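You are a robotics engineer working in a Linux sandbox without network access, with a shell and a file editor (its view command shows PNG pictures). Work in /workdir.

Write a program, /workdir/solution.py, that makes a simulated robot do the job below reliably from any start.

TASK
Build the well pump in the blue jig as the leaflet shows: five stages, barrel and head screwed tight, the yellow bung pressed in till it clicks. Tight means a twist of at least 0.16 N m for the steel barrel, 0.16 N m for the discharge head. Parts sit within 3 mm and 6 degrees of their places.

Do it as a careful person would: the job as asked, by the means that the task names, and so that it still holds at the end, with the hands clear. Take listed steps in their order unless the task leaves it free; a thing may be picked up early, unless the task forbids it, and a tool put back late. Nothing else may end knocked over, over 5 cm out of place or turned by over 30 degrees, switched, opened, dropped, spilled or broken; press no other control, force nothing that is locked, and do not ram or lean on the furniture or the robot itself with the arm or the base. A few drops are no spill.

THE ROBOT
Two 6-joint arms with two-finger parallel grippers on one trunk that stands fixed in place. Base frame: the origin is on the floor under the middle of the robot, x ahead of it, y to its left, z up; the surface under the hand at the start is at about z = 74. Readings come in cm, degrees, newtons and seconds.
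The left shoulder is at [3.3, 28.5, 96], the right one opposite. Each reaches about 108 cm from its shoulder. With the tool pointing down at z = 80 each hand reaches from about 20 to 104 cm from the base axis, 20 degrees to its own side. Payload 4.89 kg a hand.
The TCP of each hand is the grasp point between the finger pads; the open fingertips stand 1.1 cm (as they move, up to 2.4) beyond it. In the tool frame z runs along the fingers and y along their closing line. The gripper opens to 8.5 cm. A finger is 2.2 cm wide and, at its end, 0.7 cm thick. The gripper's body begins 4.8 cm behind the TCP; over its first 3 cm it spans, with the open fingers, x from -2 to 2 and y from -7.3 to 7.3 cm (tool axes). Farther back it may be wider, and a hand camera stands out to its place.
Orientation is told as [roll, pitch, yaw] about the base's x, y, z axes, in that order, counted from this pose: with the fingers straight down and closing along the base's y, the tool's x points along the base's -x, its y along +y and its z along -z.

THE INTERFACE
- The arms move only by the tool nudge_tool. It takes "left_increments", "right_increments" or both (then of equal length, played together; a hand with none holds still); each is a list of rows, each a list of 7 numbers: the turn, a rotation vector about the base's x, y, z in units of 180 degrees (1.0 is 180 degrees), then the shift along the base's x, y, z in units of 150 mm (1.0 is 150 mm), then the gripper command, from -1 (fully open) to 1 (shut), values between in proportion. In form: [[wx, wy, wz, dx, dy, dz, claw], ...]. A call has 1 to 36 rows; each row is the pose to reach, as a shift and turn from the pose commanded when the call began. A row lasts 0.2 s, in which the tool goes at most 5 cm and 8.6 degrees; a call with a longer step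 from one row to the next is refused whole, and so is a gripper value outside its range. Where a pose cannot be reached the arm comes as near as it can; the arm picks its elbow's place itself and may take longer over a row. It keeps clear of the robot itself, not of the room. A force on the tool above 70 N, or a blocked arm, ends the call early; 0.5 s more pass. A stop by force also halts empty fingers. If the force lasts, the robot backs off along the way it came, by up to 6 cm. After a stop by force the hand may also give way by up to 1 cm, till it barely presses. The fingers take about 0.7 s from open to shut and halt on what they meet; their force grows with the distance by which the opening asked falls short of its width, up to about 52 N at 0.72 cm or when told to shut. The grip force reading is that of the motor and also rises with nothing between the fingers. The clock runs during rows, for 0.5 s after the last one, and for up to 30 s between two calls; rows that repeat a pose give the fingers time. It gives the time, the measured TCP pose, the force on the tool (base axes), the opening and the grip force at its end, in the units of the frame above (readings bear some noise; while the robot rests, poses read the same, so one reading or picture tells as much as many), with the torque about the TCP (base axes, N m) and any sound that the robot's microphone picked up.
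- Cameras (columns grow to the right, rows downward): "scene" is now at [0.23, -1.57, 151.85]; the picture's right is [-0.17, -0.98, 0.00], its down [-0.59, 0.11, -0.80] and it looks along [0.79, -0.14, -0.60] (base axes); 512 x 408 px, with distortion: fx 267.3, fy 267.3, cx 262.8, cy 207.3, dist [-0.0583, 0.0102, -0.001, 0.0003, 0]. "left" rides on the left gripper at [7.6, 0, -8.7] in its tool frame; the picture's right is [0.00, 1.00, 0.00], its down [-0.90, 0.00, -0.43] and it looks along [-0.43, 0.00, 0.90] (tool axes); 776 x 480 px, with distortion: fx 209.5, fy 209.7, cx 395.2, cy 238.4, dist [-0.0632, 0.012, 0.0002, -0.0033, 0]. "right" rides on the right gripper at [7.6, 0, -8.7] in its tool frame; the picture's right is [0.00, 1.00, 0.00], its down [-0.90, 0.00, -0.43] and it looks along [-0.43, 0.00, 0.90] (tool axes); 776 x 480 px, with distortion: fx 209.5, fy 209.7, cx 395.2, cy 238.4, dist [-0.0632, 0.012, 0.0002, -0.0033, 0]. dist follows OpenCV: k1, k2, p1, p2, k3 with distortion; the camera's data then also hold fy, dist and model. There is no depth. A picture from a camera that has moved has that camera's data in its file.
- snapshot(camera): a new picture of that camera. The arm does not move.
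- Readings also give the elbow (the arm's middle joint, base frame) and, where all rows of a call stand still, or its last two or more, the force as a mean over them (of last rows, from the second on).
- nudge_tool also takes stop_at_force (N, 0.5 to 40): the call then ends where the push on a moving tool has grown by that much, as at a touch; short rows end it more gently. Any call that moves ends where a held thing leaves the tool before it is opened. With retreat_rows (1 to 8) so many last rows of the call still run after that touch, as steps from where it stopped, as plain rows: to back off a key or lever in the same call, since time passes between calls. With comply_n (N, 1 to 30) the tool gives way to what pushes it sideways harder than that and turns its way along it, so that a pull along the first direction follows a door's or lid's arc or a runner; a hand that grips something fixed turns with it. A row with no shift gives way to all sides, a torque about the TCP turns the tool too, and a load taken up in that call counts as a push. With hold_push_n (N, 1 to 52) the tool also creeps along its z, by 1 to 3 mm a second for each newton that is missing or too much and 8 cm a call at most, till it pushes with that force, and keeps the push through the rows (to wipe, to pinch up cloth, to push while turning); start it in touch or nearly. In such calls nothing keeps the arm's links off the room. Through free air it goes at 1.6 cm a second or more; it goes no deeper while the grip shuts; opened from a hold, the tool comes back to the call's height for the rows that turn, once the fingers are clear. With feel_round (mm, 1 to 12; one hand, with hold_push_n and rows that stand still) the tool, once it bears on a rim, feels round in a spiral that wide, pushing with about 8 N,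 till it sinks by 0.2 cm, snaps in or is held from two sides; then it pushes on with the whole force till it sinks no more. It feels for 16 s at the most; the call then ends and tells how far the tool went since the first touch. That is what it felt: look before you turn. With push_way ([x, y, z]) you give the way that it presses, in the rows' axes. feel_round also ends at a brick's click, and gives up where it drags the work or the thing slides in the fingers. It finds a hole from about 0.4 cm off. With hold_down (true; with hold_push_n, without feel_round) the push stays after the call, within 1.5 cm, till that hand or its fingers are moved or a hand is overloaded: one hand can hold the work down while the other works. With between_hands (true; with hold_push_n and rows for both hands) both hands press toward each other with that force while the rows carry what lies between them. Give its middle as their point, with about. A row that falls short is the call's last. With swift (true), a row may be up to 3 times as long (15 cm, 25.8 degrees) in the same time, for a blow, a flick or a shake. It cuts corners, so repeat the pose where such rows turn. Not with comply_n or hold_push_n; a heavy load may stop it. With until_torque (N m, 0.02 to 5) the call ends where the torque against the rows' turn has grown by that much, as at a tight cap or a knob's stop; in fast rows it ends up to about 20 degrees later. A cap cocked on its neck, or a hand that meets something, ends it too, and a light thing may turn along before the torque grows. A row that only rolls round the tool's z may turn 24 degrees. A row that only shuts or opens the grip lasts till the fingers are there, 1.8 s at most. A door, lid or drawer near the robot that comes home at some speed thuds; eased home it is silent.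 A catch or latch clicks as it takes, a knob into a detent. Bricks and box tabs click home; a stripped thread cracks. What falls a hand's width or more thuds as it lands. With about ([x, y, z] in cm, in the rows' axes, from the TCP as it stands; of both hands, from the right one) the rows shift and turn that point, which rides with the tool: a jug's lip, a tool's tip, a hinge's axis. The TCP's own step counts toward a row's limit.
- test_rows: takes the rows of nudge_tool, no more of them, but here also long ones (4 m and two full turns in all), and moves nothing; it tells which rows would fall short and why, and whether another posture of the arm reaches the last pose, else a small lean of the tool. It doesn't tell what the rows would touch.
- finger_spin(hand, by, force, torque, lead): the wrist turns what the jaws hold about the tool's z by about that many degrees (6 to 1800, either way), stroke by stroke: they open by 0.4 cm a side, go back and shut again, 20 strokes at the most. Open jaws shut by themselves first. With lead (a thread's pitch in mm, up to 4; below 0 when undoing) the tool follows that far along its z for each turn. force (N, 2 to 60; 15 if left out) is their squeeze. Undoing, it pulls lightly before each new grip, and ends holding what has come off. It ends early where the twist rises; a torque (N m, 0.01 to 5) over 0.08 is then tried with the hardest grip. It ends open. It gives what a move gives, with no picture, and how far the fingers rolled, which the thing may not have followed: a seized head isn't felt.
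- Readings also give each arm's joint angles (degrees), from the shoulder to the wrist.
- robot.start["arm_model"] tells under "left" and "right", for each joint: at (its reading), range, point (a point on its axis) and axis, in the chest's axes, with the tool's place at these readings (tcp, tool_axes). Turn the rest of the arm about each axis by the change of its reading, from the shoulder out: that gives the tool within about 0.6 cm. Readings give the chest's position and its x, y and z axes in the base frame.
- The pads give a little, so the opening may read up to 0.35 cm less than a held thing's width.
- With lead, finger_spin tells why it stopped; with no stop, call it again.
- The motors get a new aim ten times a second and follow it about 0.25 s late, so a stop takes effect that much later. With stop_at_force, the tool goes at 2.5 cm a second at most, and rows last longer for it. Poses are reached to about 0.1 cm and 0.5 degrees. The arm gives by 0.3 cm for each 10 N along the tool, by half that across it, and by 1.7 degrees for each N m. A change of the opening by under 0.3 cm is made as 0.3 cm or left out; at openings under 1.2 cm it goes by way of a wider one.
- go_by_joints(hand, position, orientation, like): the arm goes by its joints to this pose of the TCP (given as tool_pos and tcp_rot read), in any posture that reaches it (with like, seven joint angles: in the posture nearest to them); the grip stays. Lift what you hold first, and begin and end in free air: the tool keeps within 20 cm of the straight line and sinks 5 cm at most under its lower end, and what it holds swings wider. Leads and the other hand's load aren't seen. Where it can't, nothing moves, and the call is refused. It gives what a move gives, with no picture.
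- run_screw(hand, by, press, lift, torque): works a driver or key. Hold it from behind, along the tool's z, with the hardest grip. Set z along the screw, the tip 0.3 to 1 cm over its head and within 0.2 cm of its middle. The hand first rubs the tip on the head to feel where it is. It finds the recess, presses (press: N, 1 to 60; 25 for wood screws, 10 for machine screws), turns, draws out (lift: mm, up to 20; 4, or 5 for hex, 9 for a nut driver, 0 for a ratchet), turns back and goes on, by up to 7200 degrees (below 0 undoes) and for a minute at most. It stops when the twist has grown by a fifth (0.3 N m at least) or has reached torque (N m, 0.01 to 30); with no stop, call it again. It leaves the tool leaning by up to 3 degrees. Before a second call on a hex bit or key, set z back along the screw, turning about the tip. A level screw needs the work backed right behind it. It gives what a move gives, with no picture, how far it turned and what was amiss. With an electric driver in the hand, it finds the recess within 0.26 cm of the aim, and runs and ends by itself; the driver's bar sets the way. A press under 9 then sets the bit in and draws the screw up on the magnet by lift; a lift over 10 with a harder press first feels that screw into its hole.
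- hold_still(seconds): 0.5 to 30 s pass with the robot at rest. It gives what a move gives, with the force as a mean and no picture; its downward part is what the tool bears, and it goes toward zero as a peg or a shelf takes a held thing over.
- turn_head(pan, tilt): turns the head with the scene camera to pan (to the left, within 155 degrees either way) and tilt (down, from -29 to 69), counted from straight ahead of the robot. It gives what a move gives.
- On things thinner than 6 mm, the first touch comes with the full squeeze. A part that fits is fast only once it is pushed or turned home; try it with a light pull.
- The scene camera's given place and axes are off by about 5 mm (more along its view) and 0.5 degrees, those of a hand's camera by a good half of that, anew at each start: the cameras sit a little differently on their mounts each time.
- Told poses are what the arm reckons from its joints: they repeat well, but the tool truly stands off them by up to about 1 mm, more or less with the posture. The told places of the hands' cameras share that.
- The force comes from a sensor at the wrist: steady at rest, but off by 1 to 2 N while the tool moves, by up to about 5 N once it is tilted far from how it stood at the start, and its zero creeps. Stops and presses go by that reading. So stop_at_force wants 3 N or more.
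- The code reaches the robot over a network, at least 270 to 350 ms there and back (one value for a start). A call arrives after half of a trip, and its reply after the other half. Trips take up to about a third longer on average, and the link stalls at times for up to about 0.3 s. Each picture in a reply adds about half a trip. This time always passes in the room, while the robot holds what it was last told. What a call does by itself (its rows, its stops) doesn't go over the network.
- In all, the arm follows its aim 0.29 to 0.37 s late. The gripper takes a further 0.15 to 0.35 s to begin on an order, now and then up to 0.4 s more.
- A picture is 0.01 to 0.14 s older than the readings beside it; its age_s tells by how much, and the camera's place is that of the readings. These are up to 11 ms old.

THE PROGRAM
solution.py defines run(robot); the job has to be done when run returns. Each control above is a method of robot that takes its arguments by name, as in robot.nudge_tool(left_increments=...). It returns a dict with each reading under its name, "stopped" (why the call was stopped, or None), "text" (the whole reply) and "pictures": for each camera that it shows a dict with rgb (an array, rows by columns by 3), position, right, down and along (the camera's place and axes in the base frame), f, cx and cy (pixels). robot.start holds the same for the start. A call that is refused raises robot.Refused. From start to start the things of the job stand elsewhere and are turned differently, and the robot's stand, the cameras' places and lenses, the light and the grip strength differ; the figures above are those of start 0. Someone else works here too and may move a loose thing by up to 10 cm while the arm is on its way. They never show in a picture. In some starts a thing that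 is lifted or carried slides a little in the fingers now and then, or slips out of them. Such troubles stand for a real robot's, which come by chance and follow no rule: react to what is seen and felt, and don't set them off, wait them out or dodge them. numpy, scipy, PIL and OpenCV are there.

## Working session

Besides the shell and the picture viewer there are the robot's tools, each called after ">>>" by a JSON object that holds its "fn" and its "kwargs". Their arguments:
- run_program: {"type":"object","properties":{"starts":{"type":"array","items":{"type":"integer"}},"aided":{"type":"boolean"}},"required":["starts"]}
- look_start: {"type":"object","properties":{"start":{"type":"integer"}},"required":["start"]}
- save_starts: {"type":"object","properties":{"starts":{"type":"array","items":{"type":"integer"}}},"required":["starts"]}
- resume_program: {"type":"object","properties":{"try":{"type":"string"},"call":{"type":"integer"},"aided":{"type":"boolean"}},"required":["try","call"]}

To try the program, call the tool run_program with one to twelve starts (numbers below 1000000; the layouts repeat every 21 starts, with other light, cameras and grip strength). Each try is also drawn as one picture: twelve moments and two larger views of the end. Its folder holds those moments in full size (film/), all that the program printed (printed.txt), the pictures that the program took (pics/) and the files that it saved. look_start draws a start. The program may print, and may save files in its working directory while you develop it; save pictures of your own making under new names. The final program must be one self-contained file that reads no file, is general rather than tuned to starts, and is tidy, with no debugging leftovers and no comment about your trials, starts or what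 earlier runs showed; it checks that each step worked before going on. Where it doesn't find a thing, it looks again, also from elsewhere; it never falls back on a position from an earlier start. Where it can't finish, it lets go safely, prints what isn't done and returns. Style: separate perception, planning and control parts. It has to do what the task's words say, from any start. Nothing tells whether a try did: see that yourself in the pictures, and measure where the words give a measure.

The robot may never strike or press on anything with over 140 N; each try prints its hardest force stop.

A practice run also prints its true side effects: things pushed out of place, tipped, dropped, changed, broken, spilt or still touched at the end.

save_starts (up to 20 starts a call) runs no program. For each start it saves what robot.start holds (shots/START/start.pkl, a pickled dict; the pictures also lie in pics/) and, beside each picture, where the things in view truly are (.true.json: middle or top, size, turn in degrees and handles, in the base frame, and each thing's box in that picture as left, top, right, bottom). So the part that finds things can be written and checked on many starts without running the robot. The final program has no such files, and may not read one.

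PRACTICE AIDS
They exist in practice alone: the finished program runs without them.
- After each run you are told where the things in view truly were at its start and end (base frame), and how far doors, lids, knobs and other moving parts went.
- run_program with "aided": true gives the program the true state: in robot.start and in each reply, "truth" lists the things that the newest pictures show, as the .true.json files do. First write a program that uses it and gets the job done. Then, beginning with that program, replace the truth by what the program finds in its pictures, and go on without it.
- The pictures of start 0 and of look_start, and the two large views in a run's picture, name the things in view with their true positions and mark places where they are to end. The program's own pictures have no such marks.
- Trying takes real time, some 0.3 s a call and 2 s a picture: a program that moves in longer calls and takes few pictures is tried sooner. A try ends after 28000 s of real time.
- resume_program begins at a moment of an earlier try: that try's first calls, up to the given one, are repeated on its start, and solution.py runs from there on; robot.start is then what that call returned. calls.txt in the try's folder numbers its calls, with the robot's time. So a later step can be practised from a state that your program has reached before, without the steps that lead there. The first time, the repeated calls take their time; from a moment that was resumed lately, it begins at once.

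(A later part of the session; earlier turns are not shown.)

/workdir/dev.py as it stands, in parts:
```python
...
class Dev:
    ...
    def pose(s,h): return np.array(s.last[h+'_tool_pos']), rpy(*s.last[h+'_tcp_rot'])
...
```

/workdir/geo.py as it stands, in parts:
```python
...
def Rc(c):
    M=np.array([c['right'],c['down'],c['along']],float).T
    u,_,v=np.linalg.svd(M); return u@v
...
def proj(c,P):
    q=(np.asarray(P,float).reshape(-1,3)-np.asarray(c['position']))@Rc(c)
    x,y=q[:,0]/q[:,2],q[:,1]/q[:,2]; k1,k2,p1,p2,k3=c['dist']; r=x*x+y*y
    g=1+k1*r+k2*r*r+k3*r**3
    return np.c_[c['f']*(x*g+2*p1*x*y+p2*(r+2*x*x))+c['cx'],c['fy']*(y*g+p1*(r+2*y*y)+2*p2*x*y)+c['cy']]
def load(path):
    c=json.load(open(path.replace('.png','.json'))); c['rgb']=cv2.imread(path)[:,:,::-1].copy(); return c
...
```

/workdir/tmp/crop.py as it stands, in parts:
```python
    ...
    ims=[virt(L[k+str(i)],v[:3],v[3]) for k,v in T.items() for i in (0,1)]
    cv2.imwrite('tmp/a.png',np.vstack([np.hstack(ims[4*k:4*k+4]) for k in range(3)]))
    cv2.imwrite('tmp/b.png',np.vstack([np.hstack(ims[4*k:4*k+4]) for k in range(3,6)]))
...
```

```bash
cd /workdir; python3 - <<'E'
import sys; sys.path.insert(0,'/workdir/tmp')
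from crop import *
L=pickle.load(open('runs/006_start0/looks.pkl','rb'))
ims=[]
for k in ('side','front','front2'):
    c=L[k]; p,R=c['other']; S=22
    # plane y = tool y through the tcp
    u,v=np.meshgrid(np.arange(-13,11,1/S),np.arange(26,-4,-1/S))
    P=p+u[...,None]*np.array([1,0,0])+v[...,None]*np.array([0,0,1])
    m=proj(c,P).reshape(*u.shape,2).astype(np.float32)
    im=cv2.remap(c['rgb'],m[...,0],m[...,1],cv2.INTER_CUBIC)[:,:,::-1]
    im=(255*(im/255.)**.55).astype(np.uint8).copy()
    for g in range(-12,11,2): cv2.line(im,(int((g+13)*S),0),(int((g+13)*S),8),(0,0,255)); cv2.putText(im,str(g),(int((g+13)*S),20),0,.4,(0,0,255))
    for g in range(-2,26,2): cv2.line(im,(0,int((26-g)*S)),(8,int((26-g)*S)),(0,0,255)); cv2.putText(im,str(g),(10,int((26-g)*S)),0,.4,(0,0,255))
    ims.append(im)
cv2.imwrite('tmp/a.png',np.hstack(ims))
E
```

```text
(no output)
```

View /workdir/tmp/a.png

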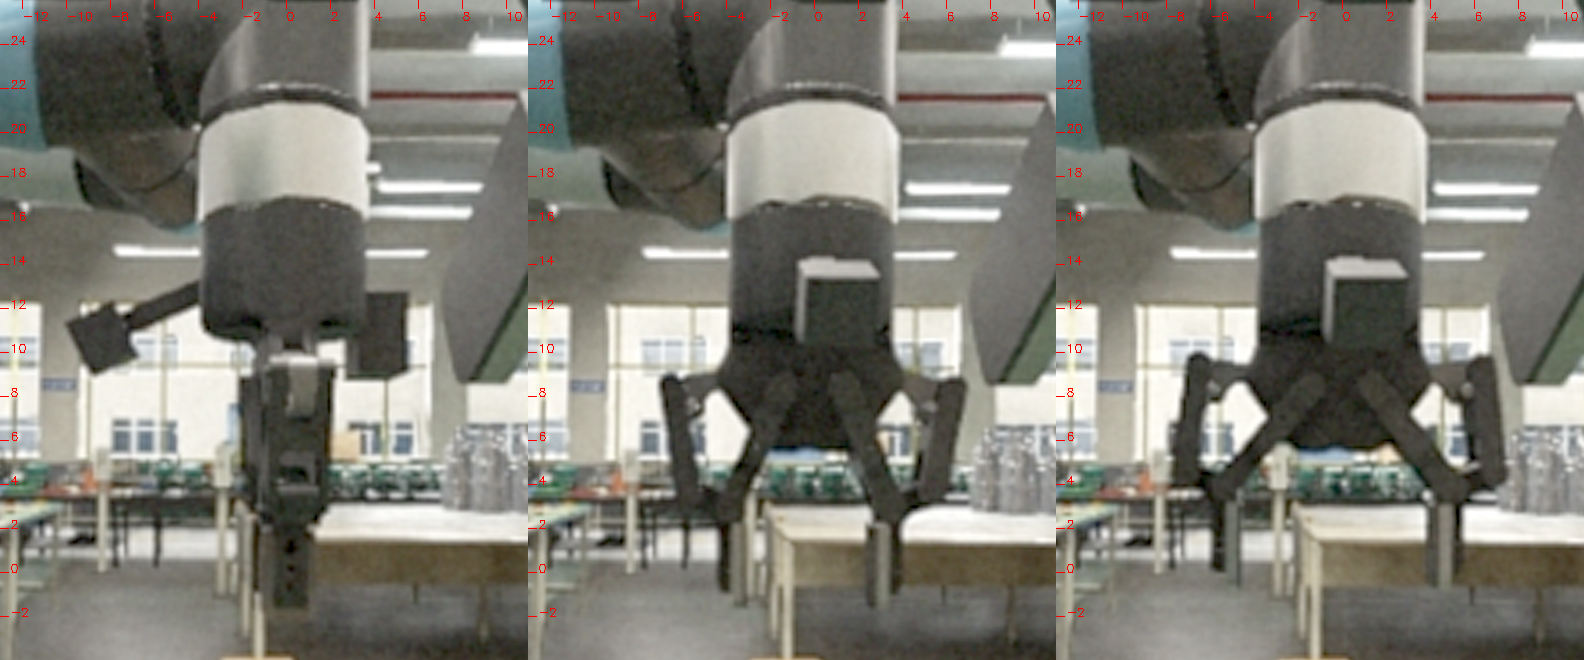

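```bash
cd /workdir; python3 - <<'E'
from geo import *
for i in range(5):
    st=pickle.load(open('shots/%d/start.pkl'%i,'rb'))
    for h in ('left','right'):
        m=st['arm_model'][h]; C=np.array(st['chest axes']).T; R=C@np.array(m['tool_axes']).T; p=C@np.array(m['tcp'])+st['chest position']
        c=st['pictures'][h]
        print(h,(R.T@(c['position']-p)).round(2),(R.T@(c['position']-np.array(st[h+'_tool_pos']))).round(2),Rot.from_matrix(R.T@Rc(c)).as_euler('zyx',degrees=True).round(3), (R.T@Rc(c))[:,2].round(4))
L=pickle.load(open('runs/005_start0/looks.pkl','rb'))
A=[]
for k,c in L.items():
    p,R=c['tool']; A.append(np.r_[R.T@(c['position']-p),(R.T@Rc(c))[:,2]])
print(np.median(A,0).round(4))
E
```

```text
left [ 7.64  0.03 -8.76] [ 7.62  0.05 -8.76] [ 89.975 -25.426  -0.128] [-0.4293  0.002   0.9031]
right [ 7.67 -0.07 -8.64] [ 7.67 -0.07 -8.64] [ 89.991 -25.426  -0.138] [-0.4293  0.0022  0.9031]
left [ 7.57 -0.02 -8.78] [ 7.58 -0.   -8.79] [ 9.0051e+01 -2.5404e+01 -5.2000e-02] [-4.290e-01  8.000e-04  9.033e-01]
right [ 7.75  0.   -8.62] [ 7.77  0.03 -8.63] [ 9.0069e+01 -2.5407e+01 -4.3000e-02] [-4.291e-01  7.000e-04  9.033e-01]
left [ 7.61  0.02 -8.76] [ 7.59  0.04 -8.79] [ 8.9950e+01 -2.5573e+01 -4.7000e-02] [-4.317e-01  7.000e-04  9.020e-01]
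right [ 7.73 -0.09 -8.62] [ 7.72 -0.06 -8.63] [ 8.9968e+01 -2.5581e+01 -2.9000e-02] [-4.318e-01  5.000e-04  9.020e-01]
left [ 7.62  0.03 -8.78] [ 7.62  0.05 -8.79] [ 9.0013e+01 -2.5504e+01  2.4000e-02] [-4.306e-01 -4.000e-04  9.026e-01]
right [ 7.75 -0.06 -8.64] [ 7.73 -0.07 -8.63] [ 9.0005e+01 -2.5515e+01  3.1000e-02] [-4.307e-01 -5.000e-04  9.025e-01]
left [ 7.63  0.06 -8.77] [ 7.65  0.06 -8.78] [ 8.9946e+01 -2.5473e+01 -4.1000e-02] [-4.301e-01  6.000e-04  9.028e-01]
right [ 7.65 -0.09 -8.64] [ 7.67 -0.1  -8.62] [ 8.9936e+01 -2.5469e+01 -3.3000e-02] [-4.300e-01  5.000e-04  9.028e-01]
[ 7.6350e+00  2.3100e-02 -8.7286e+00 -4.2920e-01  2.0000e-03  9.0320e-01]
```

```bash
cd /workdir; mkdir -p src; cat > src/a_base.py <<'E'
"""Builds the well pump in the blue jig.

Units are cm, degrees and newtons; places are in the robot's base frame.
The file has five parts: geometry, the parts' shapes, perception, planning and control.
"""
import math
import re
from dataclasses import dataclass, field

import cv2
import numpy as np
from scipy import ndimage
from scipy.optimize import least_squares
from scipy.spatial.transform import Rotation

# ======================================================================================
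# Geometry
# ======================================================================================

UP = np.array([0.0, 0.0, 1.0])
TOOL_DOWN = np.diag([-1.0, 1.0, -1.0])


class Trouble(Exception):
    """A step that could not be done."""


def unit(v):
    return v / np.linalg.norm(v, axis=-1, keepdims=True)


def wrap(angle, period=360.0):
    return (angle + period / 2) % period - period / 2


def heading(azimuth):
    a = np.radians(azimuth)
    return np.stack([np.cos(a), np.sin(a), np.zeros_like(a)], -1)


def azimuth_of(v):
    return math.degrees(math.atan2(v[1], v[0]))


def cross(a, b):
    return np.array([a[1] * b[2] - a[2] * b[1], a[2] * b[0] - a[0] * b[2], a[0] * b[1] - a[1] * b[0]])


def turn(axis, angle):
    """The matrix of a turn about an axis."""
    return cv2.Rodrigues(unit(np.asarray(axis, float)) * math.radians(angle))[0]


def turn_vector(rot):
    return Rotation.from_matrix(rot).as_rotvec(degrees=True)


def from_turn_vector(vector):
    return cv2.Rodrigues(np.radians(np.asarray(vector, float)))[0]


def angle_about(a, b, axis):
    return math.degrees(math.atan2(cross(a, b) @ axis, a @ b - (a @ axis) * (b @ axis)))


def leaning(azimuth, lean):
    """Tool axes: fingers down, leaning so that they point toward the azimuth, camera on top."""
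    return turn(UP, azimuth) @ turn([0, 1, 0], -lean) @ turn(UP, 180) @ TOOL_DOWN


@dataclass(frozen=True)
class Pose:
    """A place and three axes (the columns of rot)."""
    pos: np.ndarray
    rot: np.ndarray = field(default_factory=lambda: np.eye(3))

    def __matmul__(self, other):
        return Pose(self.apply(other.pos), self.rot @ other.rot)

    def apply(self, points):
        return np.asarray(points) @ self.rot.T + self.pos

    def inverse(self):
        return Pose(-self.rot.T @ self.pos, self.rot.T)

    def shifted(self, shift):
        return Pose(self.pos + shift, self.rot)

    def turned(self, rot, about):
        return Pose(about + rot @ (self.pos - about), rot @ self.rot)

    @property
    def axis(self):
        return self.rot[:, 2]
E
cat > src/d_kin.py <<'E'
class Kinematics:
    """Closed-form kinematics of one arm, elbow up, with the link sizes of the robot's arm model."""
    LOW = np.array([-170.0, -60.0, 14.0, -250.0, 20.0, -172.0])
    HIGH = np.array([170.0, 110.0, 150.0, 60.0, 160.0, 172.0])

    def __init__(self, start, hand):
        model = start["arm_model"][hand]
        chest = Pose(np.array(start["chest position"]), np.array(start["chest axes"]).T)
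        points = chest.apply(np.array(model["point"]))
        normal = unit(chest.rot @ np.array(model["axis"][1]))
        along_wrist = unit(chest.rot @ np.array(model["axis"][5]))
        self.base = np.array([*points[0][:2], points[1][2]])
        flat = [p - normal * ((p - self.base) @ normal) for p in points]
        self.upper = np.linalg.norm(flat[3] - self.base)
        self.fore = np.linalg.norm(flat[4] - flat[3])
        self.side = (points[5] - self.base) @ normal
        reach = chest.apply(model["tcp"]) - points[5]
        self.wrist = abs(reach @ along_wrist)
        self.hand = math.sqrt(reach @ reach - self.wrist ** 2)

    def chain(self, q):
        """The tool's pose and the points elbow, forearm's end, wrist's side and wrist's middle."""
        ahead = heading(q[0])
        normal = cross(UP, ahead)

        def in_plane(angle):
            return UP * math.cos(math.radians(angle)) + ahead * math.sin(math.radians(angle))

        elbow = self.base + self.upper * in_plane(q[1])
        end = elbow + self.fore * in_plane(q[1] + q[2])
        link = in_plane(q[1] + q[2] + q[3])
        side = end + self.side * normal
        middle = side + self.wrist * link
        z = turn(link, -q[4]) @ normal
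        x = turn(z, q[5]) @ -link
        return Pose(middle + self.hand * z, np.column_stack([x, cross(z, x), z])), np.array([elbow, end, side, middle])

    def solve(self, pose, checked=True):
        """Joint angles for a tool pose, or None if it is out of comfortable reach."""
        z = pose.axis
        middle = pose.pos - self.hand * z - self.base
        first = azimuth_of(middle) - math.degrees(math.asin(np.clip(self.side / math.hypot(*middle[:2]), -1, 1)))
        ahead = heading(first)
        normal = cross(UP, ahead)
        link = unit(cross(z, normal))
        end = middle - self.wrist * link
        out, high = end @ ahead, end[2]
        bend = (out ** 2 + high ** 2 - self.upper ** 2 - self.fore ** 2) / (2 * self.upper * self.fore)
        if checked and abs(bend) > 1:
            return None
        elbow = math.acos(np.clip(bend, -1, 1))
        shoulder = math.atan2(out, high) - math.atan2(self.fore * math.sin(elbow), self.upper + self.fore * math.cos(elbow))
        shoulder, elbow = math.degrees(shoulder), math.degrees(elbow)
        q = np.array([first, shoulder, elbow, angle_about(UP, link, normal) - shoulder - elbow,
                      -angle_about(normal, z, link), angle_about(-link, pose.rot[:, 0], z)])
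        return q if not checked or (np.all(q >= self.LOW) and np.all(q <= self.HIGH)) else None
E
cat > src/f_arm.py <<'E'
class Arm:
    """One arm. It keeps book of the commanded pose, since rows count from there."""
    MAX_ROWS = 36
    FULL_GAP = 8.5

    def __init__(self, robot, hand):
        self.robot, self.hand = robot, hand
        self.reply = robot.start
        self.kin = Kinematics(robot.start, hand)
        self.aim = self.measured
        self.claw = -1.0
        self.mount = np.zeros(6)

    @property
    def measured(self):
        rot = Rotation.from_euler("xyz", self.reply[self.hand + "_tcp_rot"], degrees=True).as_matrix()
        return Pose(np.array(self.reply[self.hand + "_tool_pos"], float), rot @ TOOL_DOWN)

    @property
    def gap(self):
        return self.reply[self.hand + "_finger_gap"]

    @property
    def force(self):
        return np.array(self.reply[self.hand + "_wrist_force"], float)

    @property
    def torque(self):
        return np.array(self.reply[self.hand + "_torque"], float)

    def play(self, poses, **options):
        """Runs the poses as rows. Returns why the motion stopped, or None."""
        for first in range(0, len(poses), self.MAX_ROWS):
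            batch = poses[first:first + self.MAX_ROWS]
            rows = [[*map(float, turn_vector(p.rot @ self.aim.rot.T) / 180),
                     *map(float, (p.pos - self.aim.pos) / 15), self.claw] for p in batch]
            self.reply = self.robot.nudge_tool(**{self.hand + "_increments": rows}, **options)
            if self.reply["stopped"]:
                self.aim = self.measured
                return self.reply["stopped"]
            self.aim = batch[-1]
        return None

    def line(self, goal, step=3.0, swing=7.0):
        """Evenly spaced poses from the commanded pose to the goal."""
        shift, spin = goal.pos - self.aim.pos, turn_vector(goal.rot @ self.aim.rot.T)
        count = max(1, math.ceil(max(np.linalg.norm(shift) / step, np.linalg.norm(spin) / swing)))
        return [Pose(self.aim.pos + shift * k / count, from_turn_vector(spin * k / count) @ self.aim.rot)
                for k in range(1, count + 1)]

    def swing(self, goal):
        """Poses along an even motion of the joints to the goal."""
        a, b = self.kin.solve(self.aim, checked=False), self.kin.solve(goal, checked=False)
        count = 1
        while True:
            poses = [self.kin.chain(a + (b - a) * k / count)[0] for k in range(count + 1)]
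            steps = [(np.linalg.norm(p.pos - o.pos) / 4.0, np.linalg.norm(turn_vector(p.rot @ o.rot.T)) / 8.0)
                     for o, p in zip(poses, poses[1:])]
            if np.max(steps) <= 1:
                return poses[1:]
            count = math.ceil(count * np.max(steps))

    def rest(self, seconds=0.5):
        self.reply = self.robot.hold_still(seconds=seconds)

    def set_gap(self, gap):
        self.claw = float(np.clip(1 - 2 * gap / self.FULL_GAP, -1, 1))
        self.play([self.aim])
E
cat > build.sh <<'E'
#!/bin/sh
# joins the parts into pump.py
cd /workdir; python3 - <<'P'
import glob
parts=[open(f).read().strip('\n') for f in sorted(glob.glob('src/*.py'))]
open('pump.py','w').write('\n\n\n'.join(parts)+'\n')
P
E
chmod +x build.sh; ./build.sh; python3 - <<'E'
from pump import *
import pickle
st=pickle.load(open('shots/0/start.pkl','rb'))
class R: start=st
for h in ('left','right'):
    a=Arm(R,h); k=a.kin; print(k.base,k.upper,k.fore,k.side,k.wrist,k.hand)
    q=k.solve(a.aim); print(q,st[h+'_joint angles']); p,pts=k.chain(q); print(p,pts)
    for az in (0,-20,-30,-40,-60,-90,20,30,40,60,90):
        print(az,k.solve(Pose(np.array([84,0,90.]),leaning(az,30))))
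print(leaning(0,30))
E
```

```text
[ 6.0184 42.0088 96.    ] 42.500753878141 39.193916075532876 -13.399535046037249 10.005611872038665 24.212003945463078
[-11.44106629  14.87002923  89.01482302 -13.88485224  90.
 -11.34106629] [11.4, 14.9, 0.0, 89.0, 103.8, 90.0, 11.3]
Pose(pos=array([ 61.15,  17.18, 103.46]), rot=array([[-9.99998477e-01,  1.74532837e-03,  2.55881318e-17],
       [ 1.74532837e-03,  9.99998477e-01, -1.77159783e-16],
       [-2.69085631e-17, -1.77114853e-16, -1.00000000e+00]])) [[ 16.70852462  39.84531804 137.07742277]
 [ 54.00113742  32.29798836 127.67200395]
 [ 51.3432071   19.16471208 127.67200395]
 [ 61.15        17.18       127.67200395]]
0 [-22.65042282  50.39636884  65.03310777 -53.47906923  78.89814014
 160.13084826]
-20 None
-30 [ -17.95327197   48.49066295   69.04326614  -56.98455262   95.98998813
 -169.52888074]
-40 [ -16.42731322   48.53406031   68.56589718  -54.98651503  101.53439048
 -159.30014302]
-60 [ -13.84279893   49.70683143   64.75923995  -46.26353969  111.13836962
 -137.9579564 ]
-90 [ -11.7474662    54.90772431   50.83397904  -22.44592059  119.30951308
 -103.50249331]
20 [-25.19876539  53.36122426  57.82606248 -43.32523256  69.22017457
 138.90978108]
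30 [-26.14659643  55.43790778  52.70715997 -35.97412874  65.46602204
 127.76008104]
40 [-26.84364864  58.05474213  46.32633055 -27.17255717  62.63111432
 116.2831247 ]
60 [-27.46700969  66.2746039   27.21749823  -4.95373129  60.03231561
  92.92421061]
90 None
[  6.0016 -41.9912  96.    ] 42.49576336711493 39.2005492059831 13.39939694282145 10.002837341116303 24.206025057872885
[-13.26383102  15.7560851   84.21268983  -9.87144253  90.02294352
 -13.26381153] [-13.2, 15.8, 0.0, 84.2, 99.9, 90.0, -13.2]
Pose(pos=array([ 67.58, -42.75, 105.89]), rot=array([[-9.99998477e-01, -3.08076320e-17, -1.74532837e-03],
       [-3.04333666e-17,  1.00000000e+00, -2.14464935e-16],
       [ 1.74532837e-03, -2.14411492e-16, -9.99998477e-01]])) [[ 17.23318637 -44.63874929 136.89904467]
 [ 54.81196545 -53.49695209 130.11298071]
 [ 57.88626084 -40.45499878 130.11298071]
 [ 67.62224746 -42.75       130.09598819]]
0 [  22.63276453   50.40592302   65.01198971  -53.47056216  101.09355588
 -160.14672917]
-20 [  25.18079961   53.37063541   57.80752276  -43.32241747  110.77305433
 -138.92757943]
-30 [  26.12869743   55.44742573   52.68981346  -35.97407654  114.52849652
 -127.77881069]
-40 [  26.8259388    58.06449731   46.31002323  -27.17494431  117.36496331
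 -116.30257114]
-60 [ 27.44994974  66.28628645  27.20065895  -4.958408   119.96724777
 -92.94389684]
-90 None
20 None
30 [ 17.93717294  48.50143489  69.01804422 -56.9686307   84.00209659
 169.51478486]
40 [ 16.41192795  48.54550132  68.53929655 -54.9685793   78.45841381
 159.28626371]
60 [ 13.82887067  49.72004598  64.72978535 -46.24229874  68.85645901
 137.94409053]
90 [ 11.73524458  54.92555899  50.79819463 -22.42115641  60.68906085
 103.48857314]
[[ 8.66025404e-01 -1.06057524e-16  5.00000000e-01]
 [-1.22464680e-16 -1.00000000e+00  0.00000000e+00]
 [ 5.00000000e-01 -6.12323400e-17 -8.66025404e-01]]
```

```bash
cd /workdir; cat > solution.py <<'E'
import sys,time,pickle; sys.path.insert(0,'/workdir')
from pump import *
def run(robot):
    t0=time.time()
    truth=robot.start['truth']; jy=[t for t in truth if t['name']=='pump shaft'][0]['centre'][1]-25
    arms={h:Arm(robot,h) for h in ('left','right')}; S={'left':1,'right':-1}
    out={'truth':truth,'start':robot.start,'views':[]}
    def go(a,p): 
        r=a.play(a.swing(p)); assert r is None,r
    def snap(a,tag):
        a.rest(); c=robot.snapshot(camera=a.hand)['pictures'][a.hand]; c['tag']=tag; c['hand']=a.hand; m=a.measured; c['tool']=(m.pos,m.rot); c['aim']=(a.aim.pos,a.aim.rot); out['views'].append(c)
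    def park(a): go(a,Pose(np.array([52,50*S[a.hand],104.]),leaning(180,0)))
    park(arms['right'])
    for h,a in arms.items():
        s=S[h]
        for x,y,l in ((72,44,0),(86,44,-18),(84,16,-18),(72,16,0)):
            go(a,Pose(np.array([x,s*y,97.]),leaning(180,l))); snap(a,'survey')
        J=np.array([85,jy,0.])
        for off,az,l in (((-8,4,88),180,-15),((-8,8,92),-120,15),((-3,3,97),-85,30),((0,0,84),-85,30),((0,0,84),-35,30),((-3,0,98),-35,30),((0,0,88),-55,45)):
            p=Pose(J+np.array(off)*[1,s,1],leaning(az*s,l))
            if a.kin.solve(p) is None: print('skip',h,off,az); continue
            go(a,p); snap(a,'calib')
        go(a,Pose(np.array([70,s*25,100.]),leaning(-50*s,30)))
        park(a)
    pickle.dump(out,open('looks.pkl','wb')); print('real',t0,time.time())
E
```

```text
(no output)
```

>>> {"fn": "run_program", "kwargs": {"starts": [0,1,7], "aided": true}}

```text
start 0: the program ran to its end; ended at 100 s after 71 calls; force stops 0; side effects: none; picture: runs/007_start0/film.png
truly, at the start (base frame, cm): suction housing middle [81.4, 21.5, 76.6], turned -124.0 degrees; strainer band middle [81.3, -25.9, 75.0], turned 156.0 degrees; pump shaft middle [94.5, 20.0, 81.4], turned -90.0 degrees; stage impeller middle [103.3, 24.0, 74.8], turned 178.0 degrees; stage diffuser middle [71.8, -13.0, 75.0], turned 26.0 degrees; stage impeller middle [87.4, 44.8, 74.8], turned -8.0 degrees; stage diffuser middle [66.6, -34.1, 75.0], turned -56.0 degrees; stage impeller middle [82.4, 33.4, 74.8], turned -172.0 degrees; stage diffuser middle [68.3, -46.3, 75.0], turned -163.0 degrees; stage impeller middle [91.2, -15.6, 74.8], turned 88.0 degrees; stage diffuser middle [68.8, -22.2, 75.0], turned -116.0 degrees; stage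 impeller middle [104.3, 34.7, 74.8], turned -39.0 degrees; stage diffuser middle [79.0, -36.2, 75.0], turned -157.0 degrees; bronze bush middle [74.6, 11.4, 74.7], turned 11.0 degrees; valve seat middle [74.5, 2.5, 75.0], turned -2.0 degrees; valve poppet middle [72.8, 32.6, 74.9], turned -143.0 degrees
truly, at the end (base frame, cm): suction housing middle [81.4, 21.5, 76.6], turned -124.0 degrees; strainer band middle [81.3, -25.9, 75.0], turned 156.0 degrees; pump shaft middle [94.5, 20.0, 81.4], turned -90.0 degrees; stage impeller middle [103.3, 24.0, 74.8], turned 178.0 degrees; stage diffuser middle [71.8, -13.0, 75.0], turned 26.0 degrees; stage impeller middle [87.4, 44.8, 74.8], turned -8.0 degrees; stage diffuser middle [66.6, -34.1, 75.0], turned -56.0 degrees; stage impeller middle [82.4, 33.4, 74.8], turned -172.0 degrees; stage diffuser middle [68.3, -46.3, 75.0], turned -163.0 degrees; stage impeller middle [91.2, -15.6, 74.8], turned 88.0 degrees; stage diffuser middle [68.8, -22.2, 75.0], turned -116.0 degrees; stage impeller middle [104.3, 34.7, 74.8], turned -39.0 degrees; stage diffuser middle [79.0, -36.2, 75.0], turned -157.0 degrees; bronze bush middle [74.6, 11.4, 74.7], turned 11.0 degrees; valve seat middle [74.5, 2.5, 75.0], turned -2.0 degrees; valve poppet middle [72.8, 32.6, 74.9], turned -143.0 degrees
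real 1798689953.1746535 1798690032.9412303

start 1: the program ran to its end; ended at 110 s after 71 calls; force stops 0; side effects: none; picture: runs/007_start1/film.png
truly, at the start (base frame, cm): suction housing middle [88.2, -9.5, 76.6], turned 162.0 degrees; strainer band middle [77.8, -6.0, 75.0], turned -147.0 degrees; pump shaft middle [94.5, 30.0, 81.4], turned -90.0 degrees; stage impeller middle [72.1, 17.5, 74.8], turned -35.0 degrees; stage diffuser middle [68.1, -4.4, 75.0], turned -135.0 degrees; stage impeller middle [85.3, 22.4, 74.8], turned -180.0 degrees; stage diffuser middle [76.7, -19.3, 75.0], turned -57.0 degrees; stage impeller middle [80.7, 31.0, 74.8], turned -9.0 degrees; stage diffuser middle [85.7, -40.8, 75.0], turned -53.0 degrees; stage impeller middle [95.3, 48.1, 74.8], turned -29.0 degrees; stage diffuser middle [65.3, -18.2, 75.0], turned -158.0 degrees; stage impeller middle [90.1, 37.2, 74.8], turned -159.0 degrees; stage diffuser middle [70.2, -33.3, 75.0], turned 79.0 degrees; bronze bush middle [65.3, 24.4, 74.7], turned 164.0 degrees; valve seat middle [96.7, 19.4, 75.0], turned 52.0 degrees; valve poppet middle [103.9, 38.2, 74.9], turned 111.0 degrees
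truly, at the end (base frame, cm): suction housing middle [88.2, -9.5, 76.6], turned 162.0 degrees; strainer band middle [77.8, -6.0, 75.0], turned -147.0 degrees; pump shaft middle [94.5, 30.0, 81.4], turned -90.0 degrees; stage impeller middle [72.1, 17.5, 74.8], turned -35.0 degrees; stage diffuser middle [68.1, -4.4, 75.0], turned -135.0 degrees; stage impeller middle [85.3, 22.4, 74.8], turned -180.0 degrees; stage diffuser middle [76.7, -19.3, 75.0], turned -57.0 degrees; stage impeller middle [80.7, 31.0, 74.8], turned -9.0 degrees; stage diffuser middle [85.7, -40.8, 75.0], turned -53.0 degrees; stage impeller middle [95.3, 48.1, 74.8], turned -29.0 degrees; stage diffuser middle [65.3, -18.2, 75.0], turned -158.0 degrees; stage impeller middle [90.1, 37.2, 74.8], turned -159.0 degrees; stage diffuser middle [70.2, -33.3, 75.0], turned 79.0 degrees; bronze bush middle [65.3, 24.4, 74.7], turned 164.0 degrees; valve seat middle [96.7, 19.4, 75.0], turned 52.0 degrees; valve poppet middle [103.9, 38.2, 74.9], turned 111.0 degrees
real 1798689955.0407133 1798690044.7168329

start 7: the program ran to its end; ended at 109 s after 71 calls; force stops 0; side effects: none; picture: runs/007_start7/film.png
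truly, at the start (base frame, cm): suction housing middle [85.1, -12.2, 76.6], turned -7.0 degrees; strainer band middle [76.5, -17.6, 75.0], turned -80.0 degrees; pump shaft middle [94.5, 25.0, 81.4], turned -90.0 degrees; stage impeller middle [80.7, 18.5, 74.8], turned 4.0 degrees; stage diffuser middle [97.0, -4.7, 75.0], turned 111.0 degrees; stage impeller middle [88.7, 36.4, 74.8], turned 4.0 degrees; stage diffuser middle [98.6, -22.7, 75.0], turned 66.0 degrees; stage impeller middle [111.2, 26.7, 74.8], turned 64.0 degrees; stage diffuser middle [73.4, -0.3, 75.0], turned -140.0 degrees; stage impeller middle [72.5, 33.8, 74.8], turned 113.0 degrees; stage diffuser middle [73.4, -36.6, 75.0], turned -98.0 degrees; stage impeller middle [81.1, 29.6, 74.8], turned -157.0 degrees; stage diffuser middle [77.8, -27.8, 75.0], turned -176.0 degrees; bronze bush middle [66.2, 41.1, 74.7], turned -179.0 degrees; valve seat middle [66.8, 10.5, 75.0], turned -141.0 degrees; valve poppet middle [93.8, 42.7, 74.9], turned -100.0 degrees
truly, at the end (base frame, cm): suction housing middle [85.1, -12.2, 76.6], turned -7.0 degrees; strainer band middle [76.5, -17.6, 75.0], turned -80.0 degrees; pump shaft middle [94.5, 25.0, 81.4], turned -90.0 degrees; stage impeller middle [80.7, 18.5, 74.8], turned 4.0 degrees; stage diffuser middle [97.0, -4.7, 75.0], turned 111.0 degrees; stage impeller middle [88.7, 36.4, 74.8], turned 4.0 degrees; stage diffuser middle [98.6, -22.7, 75.0], turned 66.0 degrees; stage impeller middle [111.2, 26.7, 74.8], turned 64.0 degrees; stage diffuser middle [73.4, -0.3, 75.0], turned -140.0 degrees; stage impeller middle [72.5, 33.8, 74.8], turned 113.0 degrees; stage diffuser middle [73.4, -36.6, 75.0], turned -98.0 degrees; stage impeller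 middle [81.1, 29.6, 74.8], turned -157.0 degrees; stage diffuser middle [77.8, -27.8, 75.0], turned -176.0 degrees; bronze bush middle [66.2, 41.1, 74.7], turned -179.0 degrees; valve seat middle [66.8, 10.5, 75.0], turned -141.0 degrees; valve poppet middle [93.8, 42.7, 74.9], turned -100.0 degrees
real 1798689953.131551 1798690038.1204553
```

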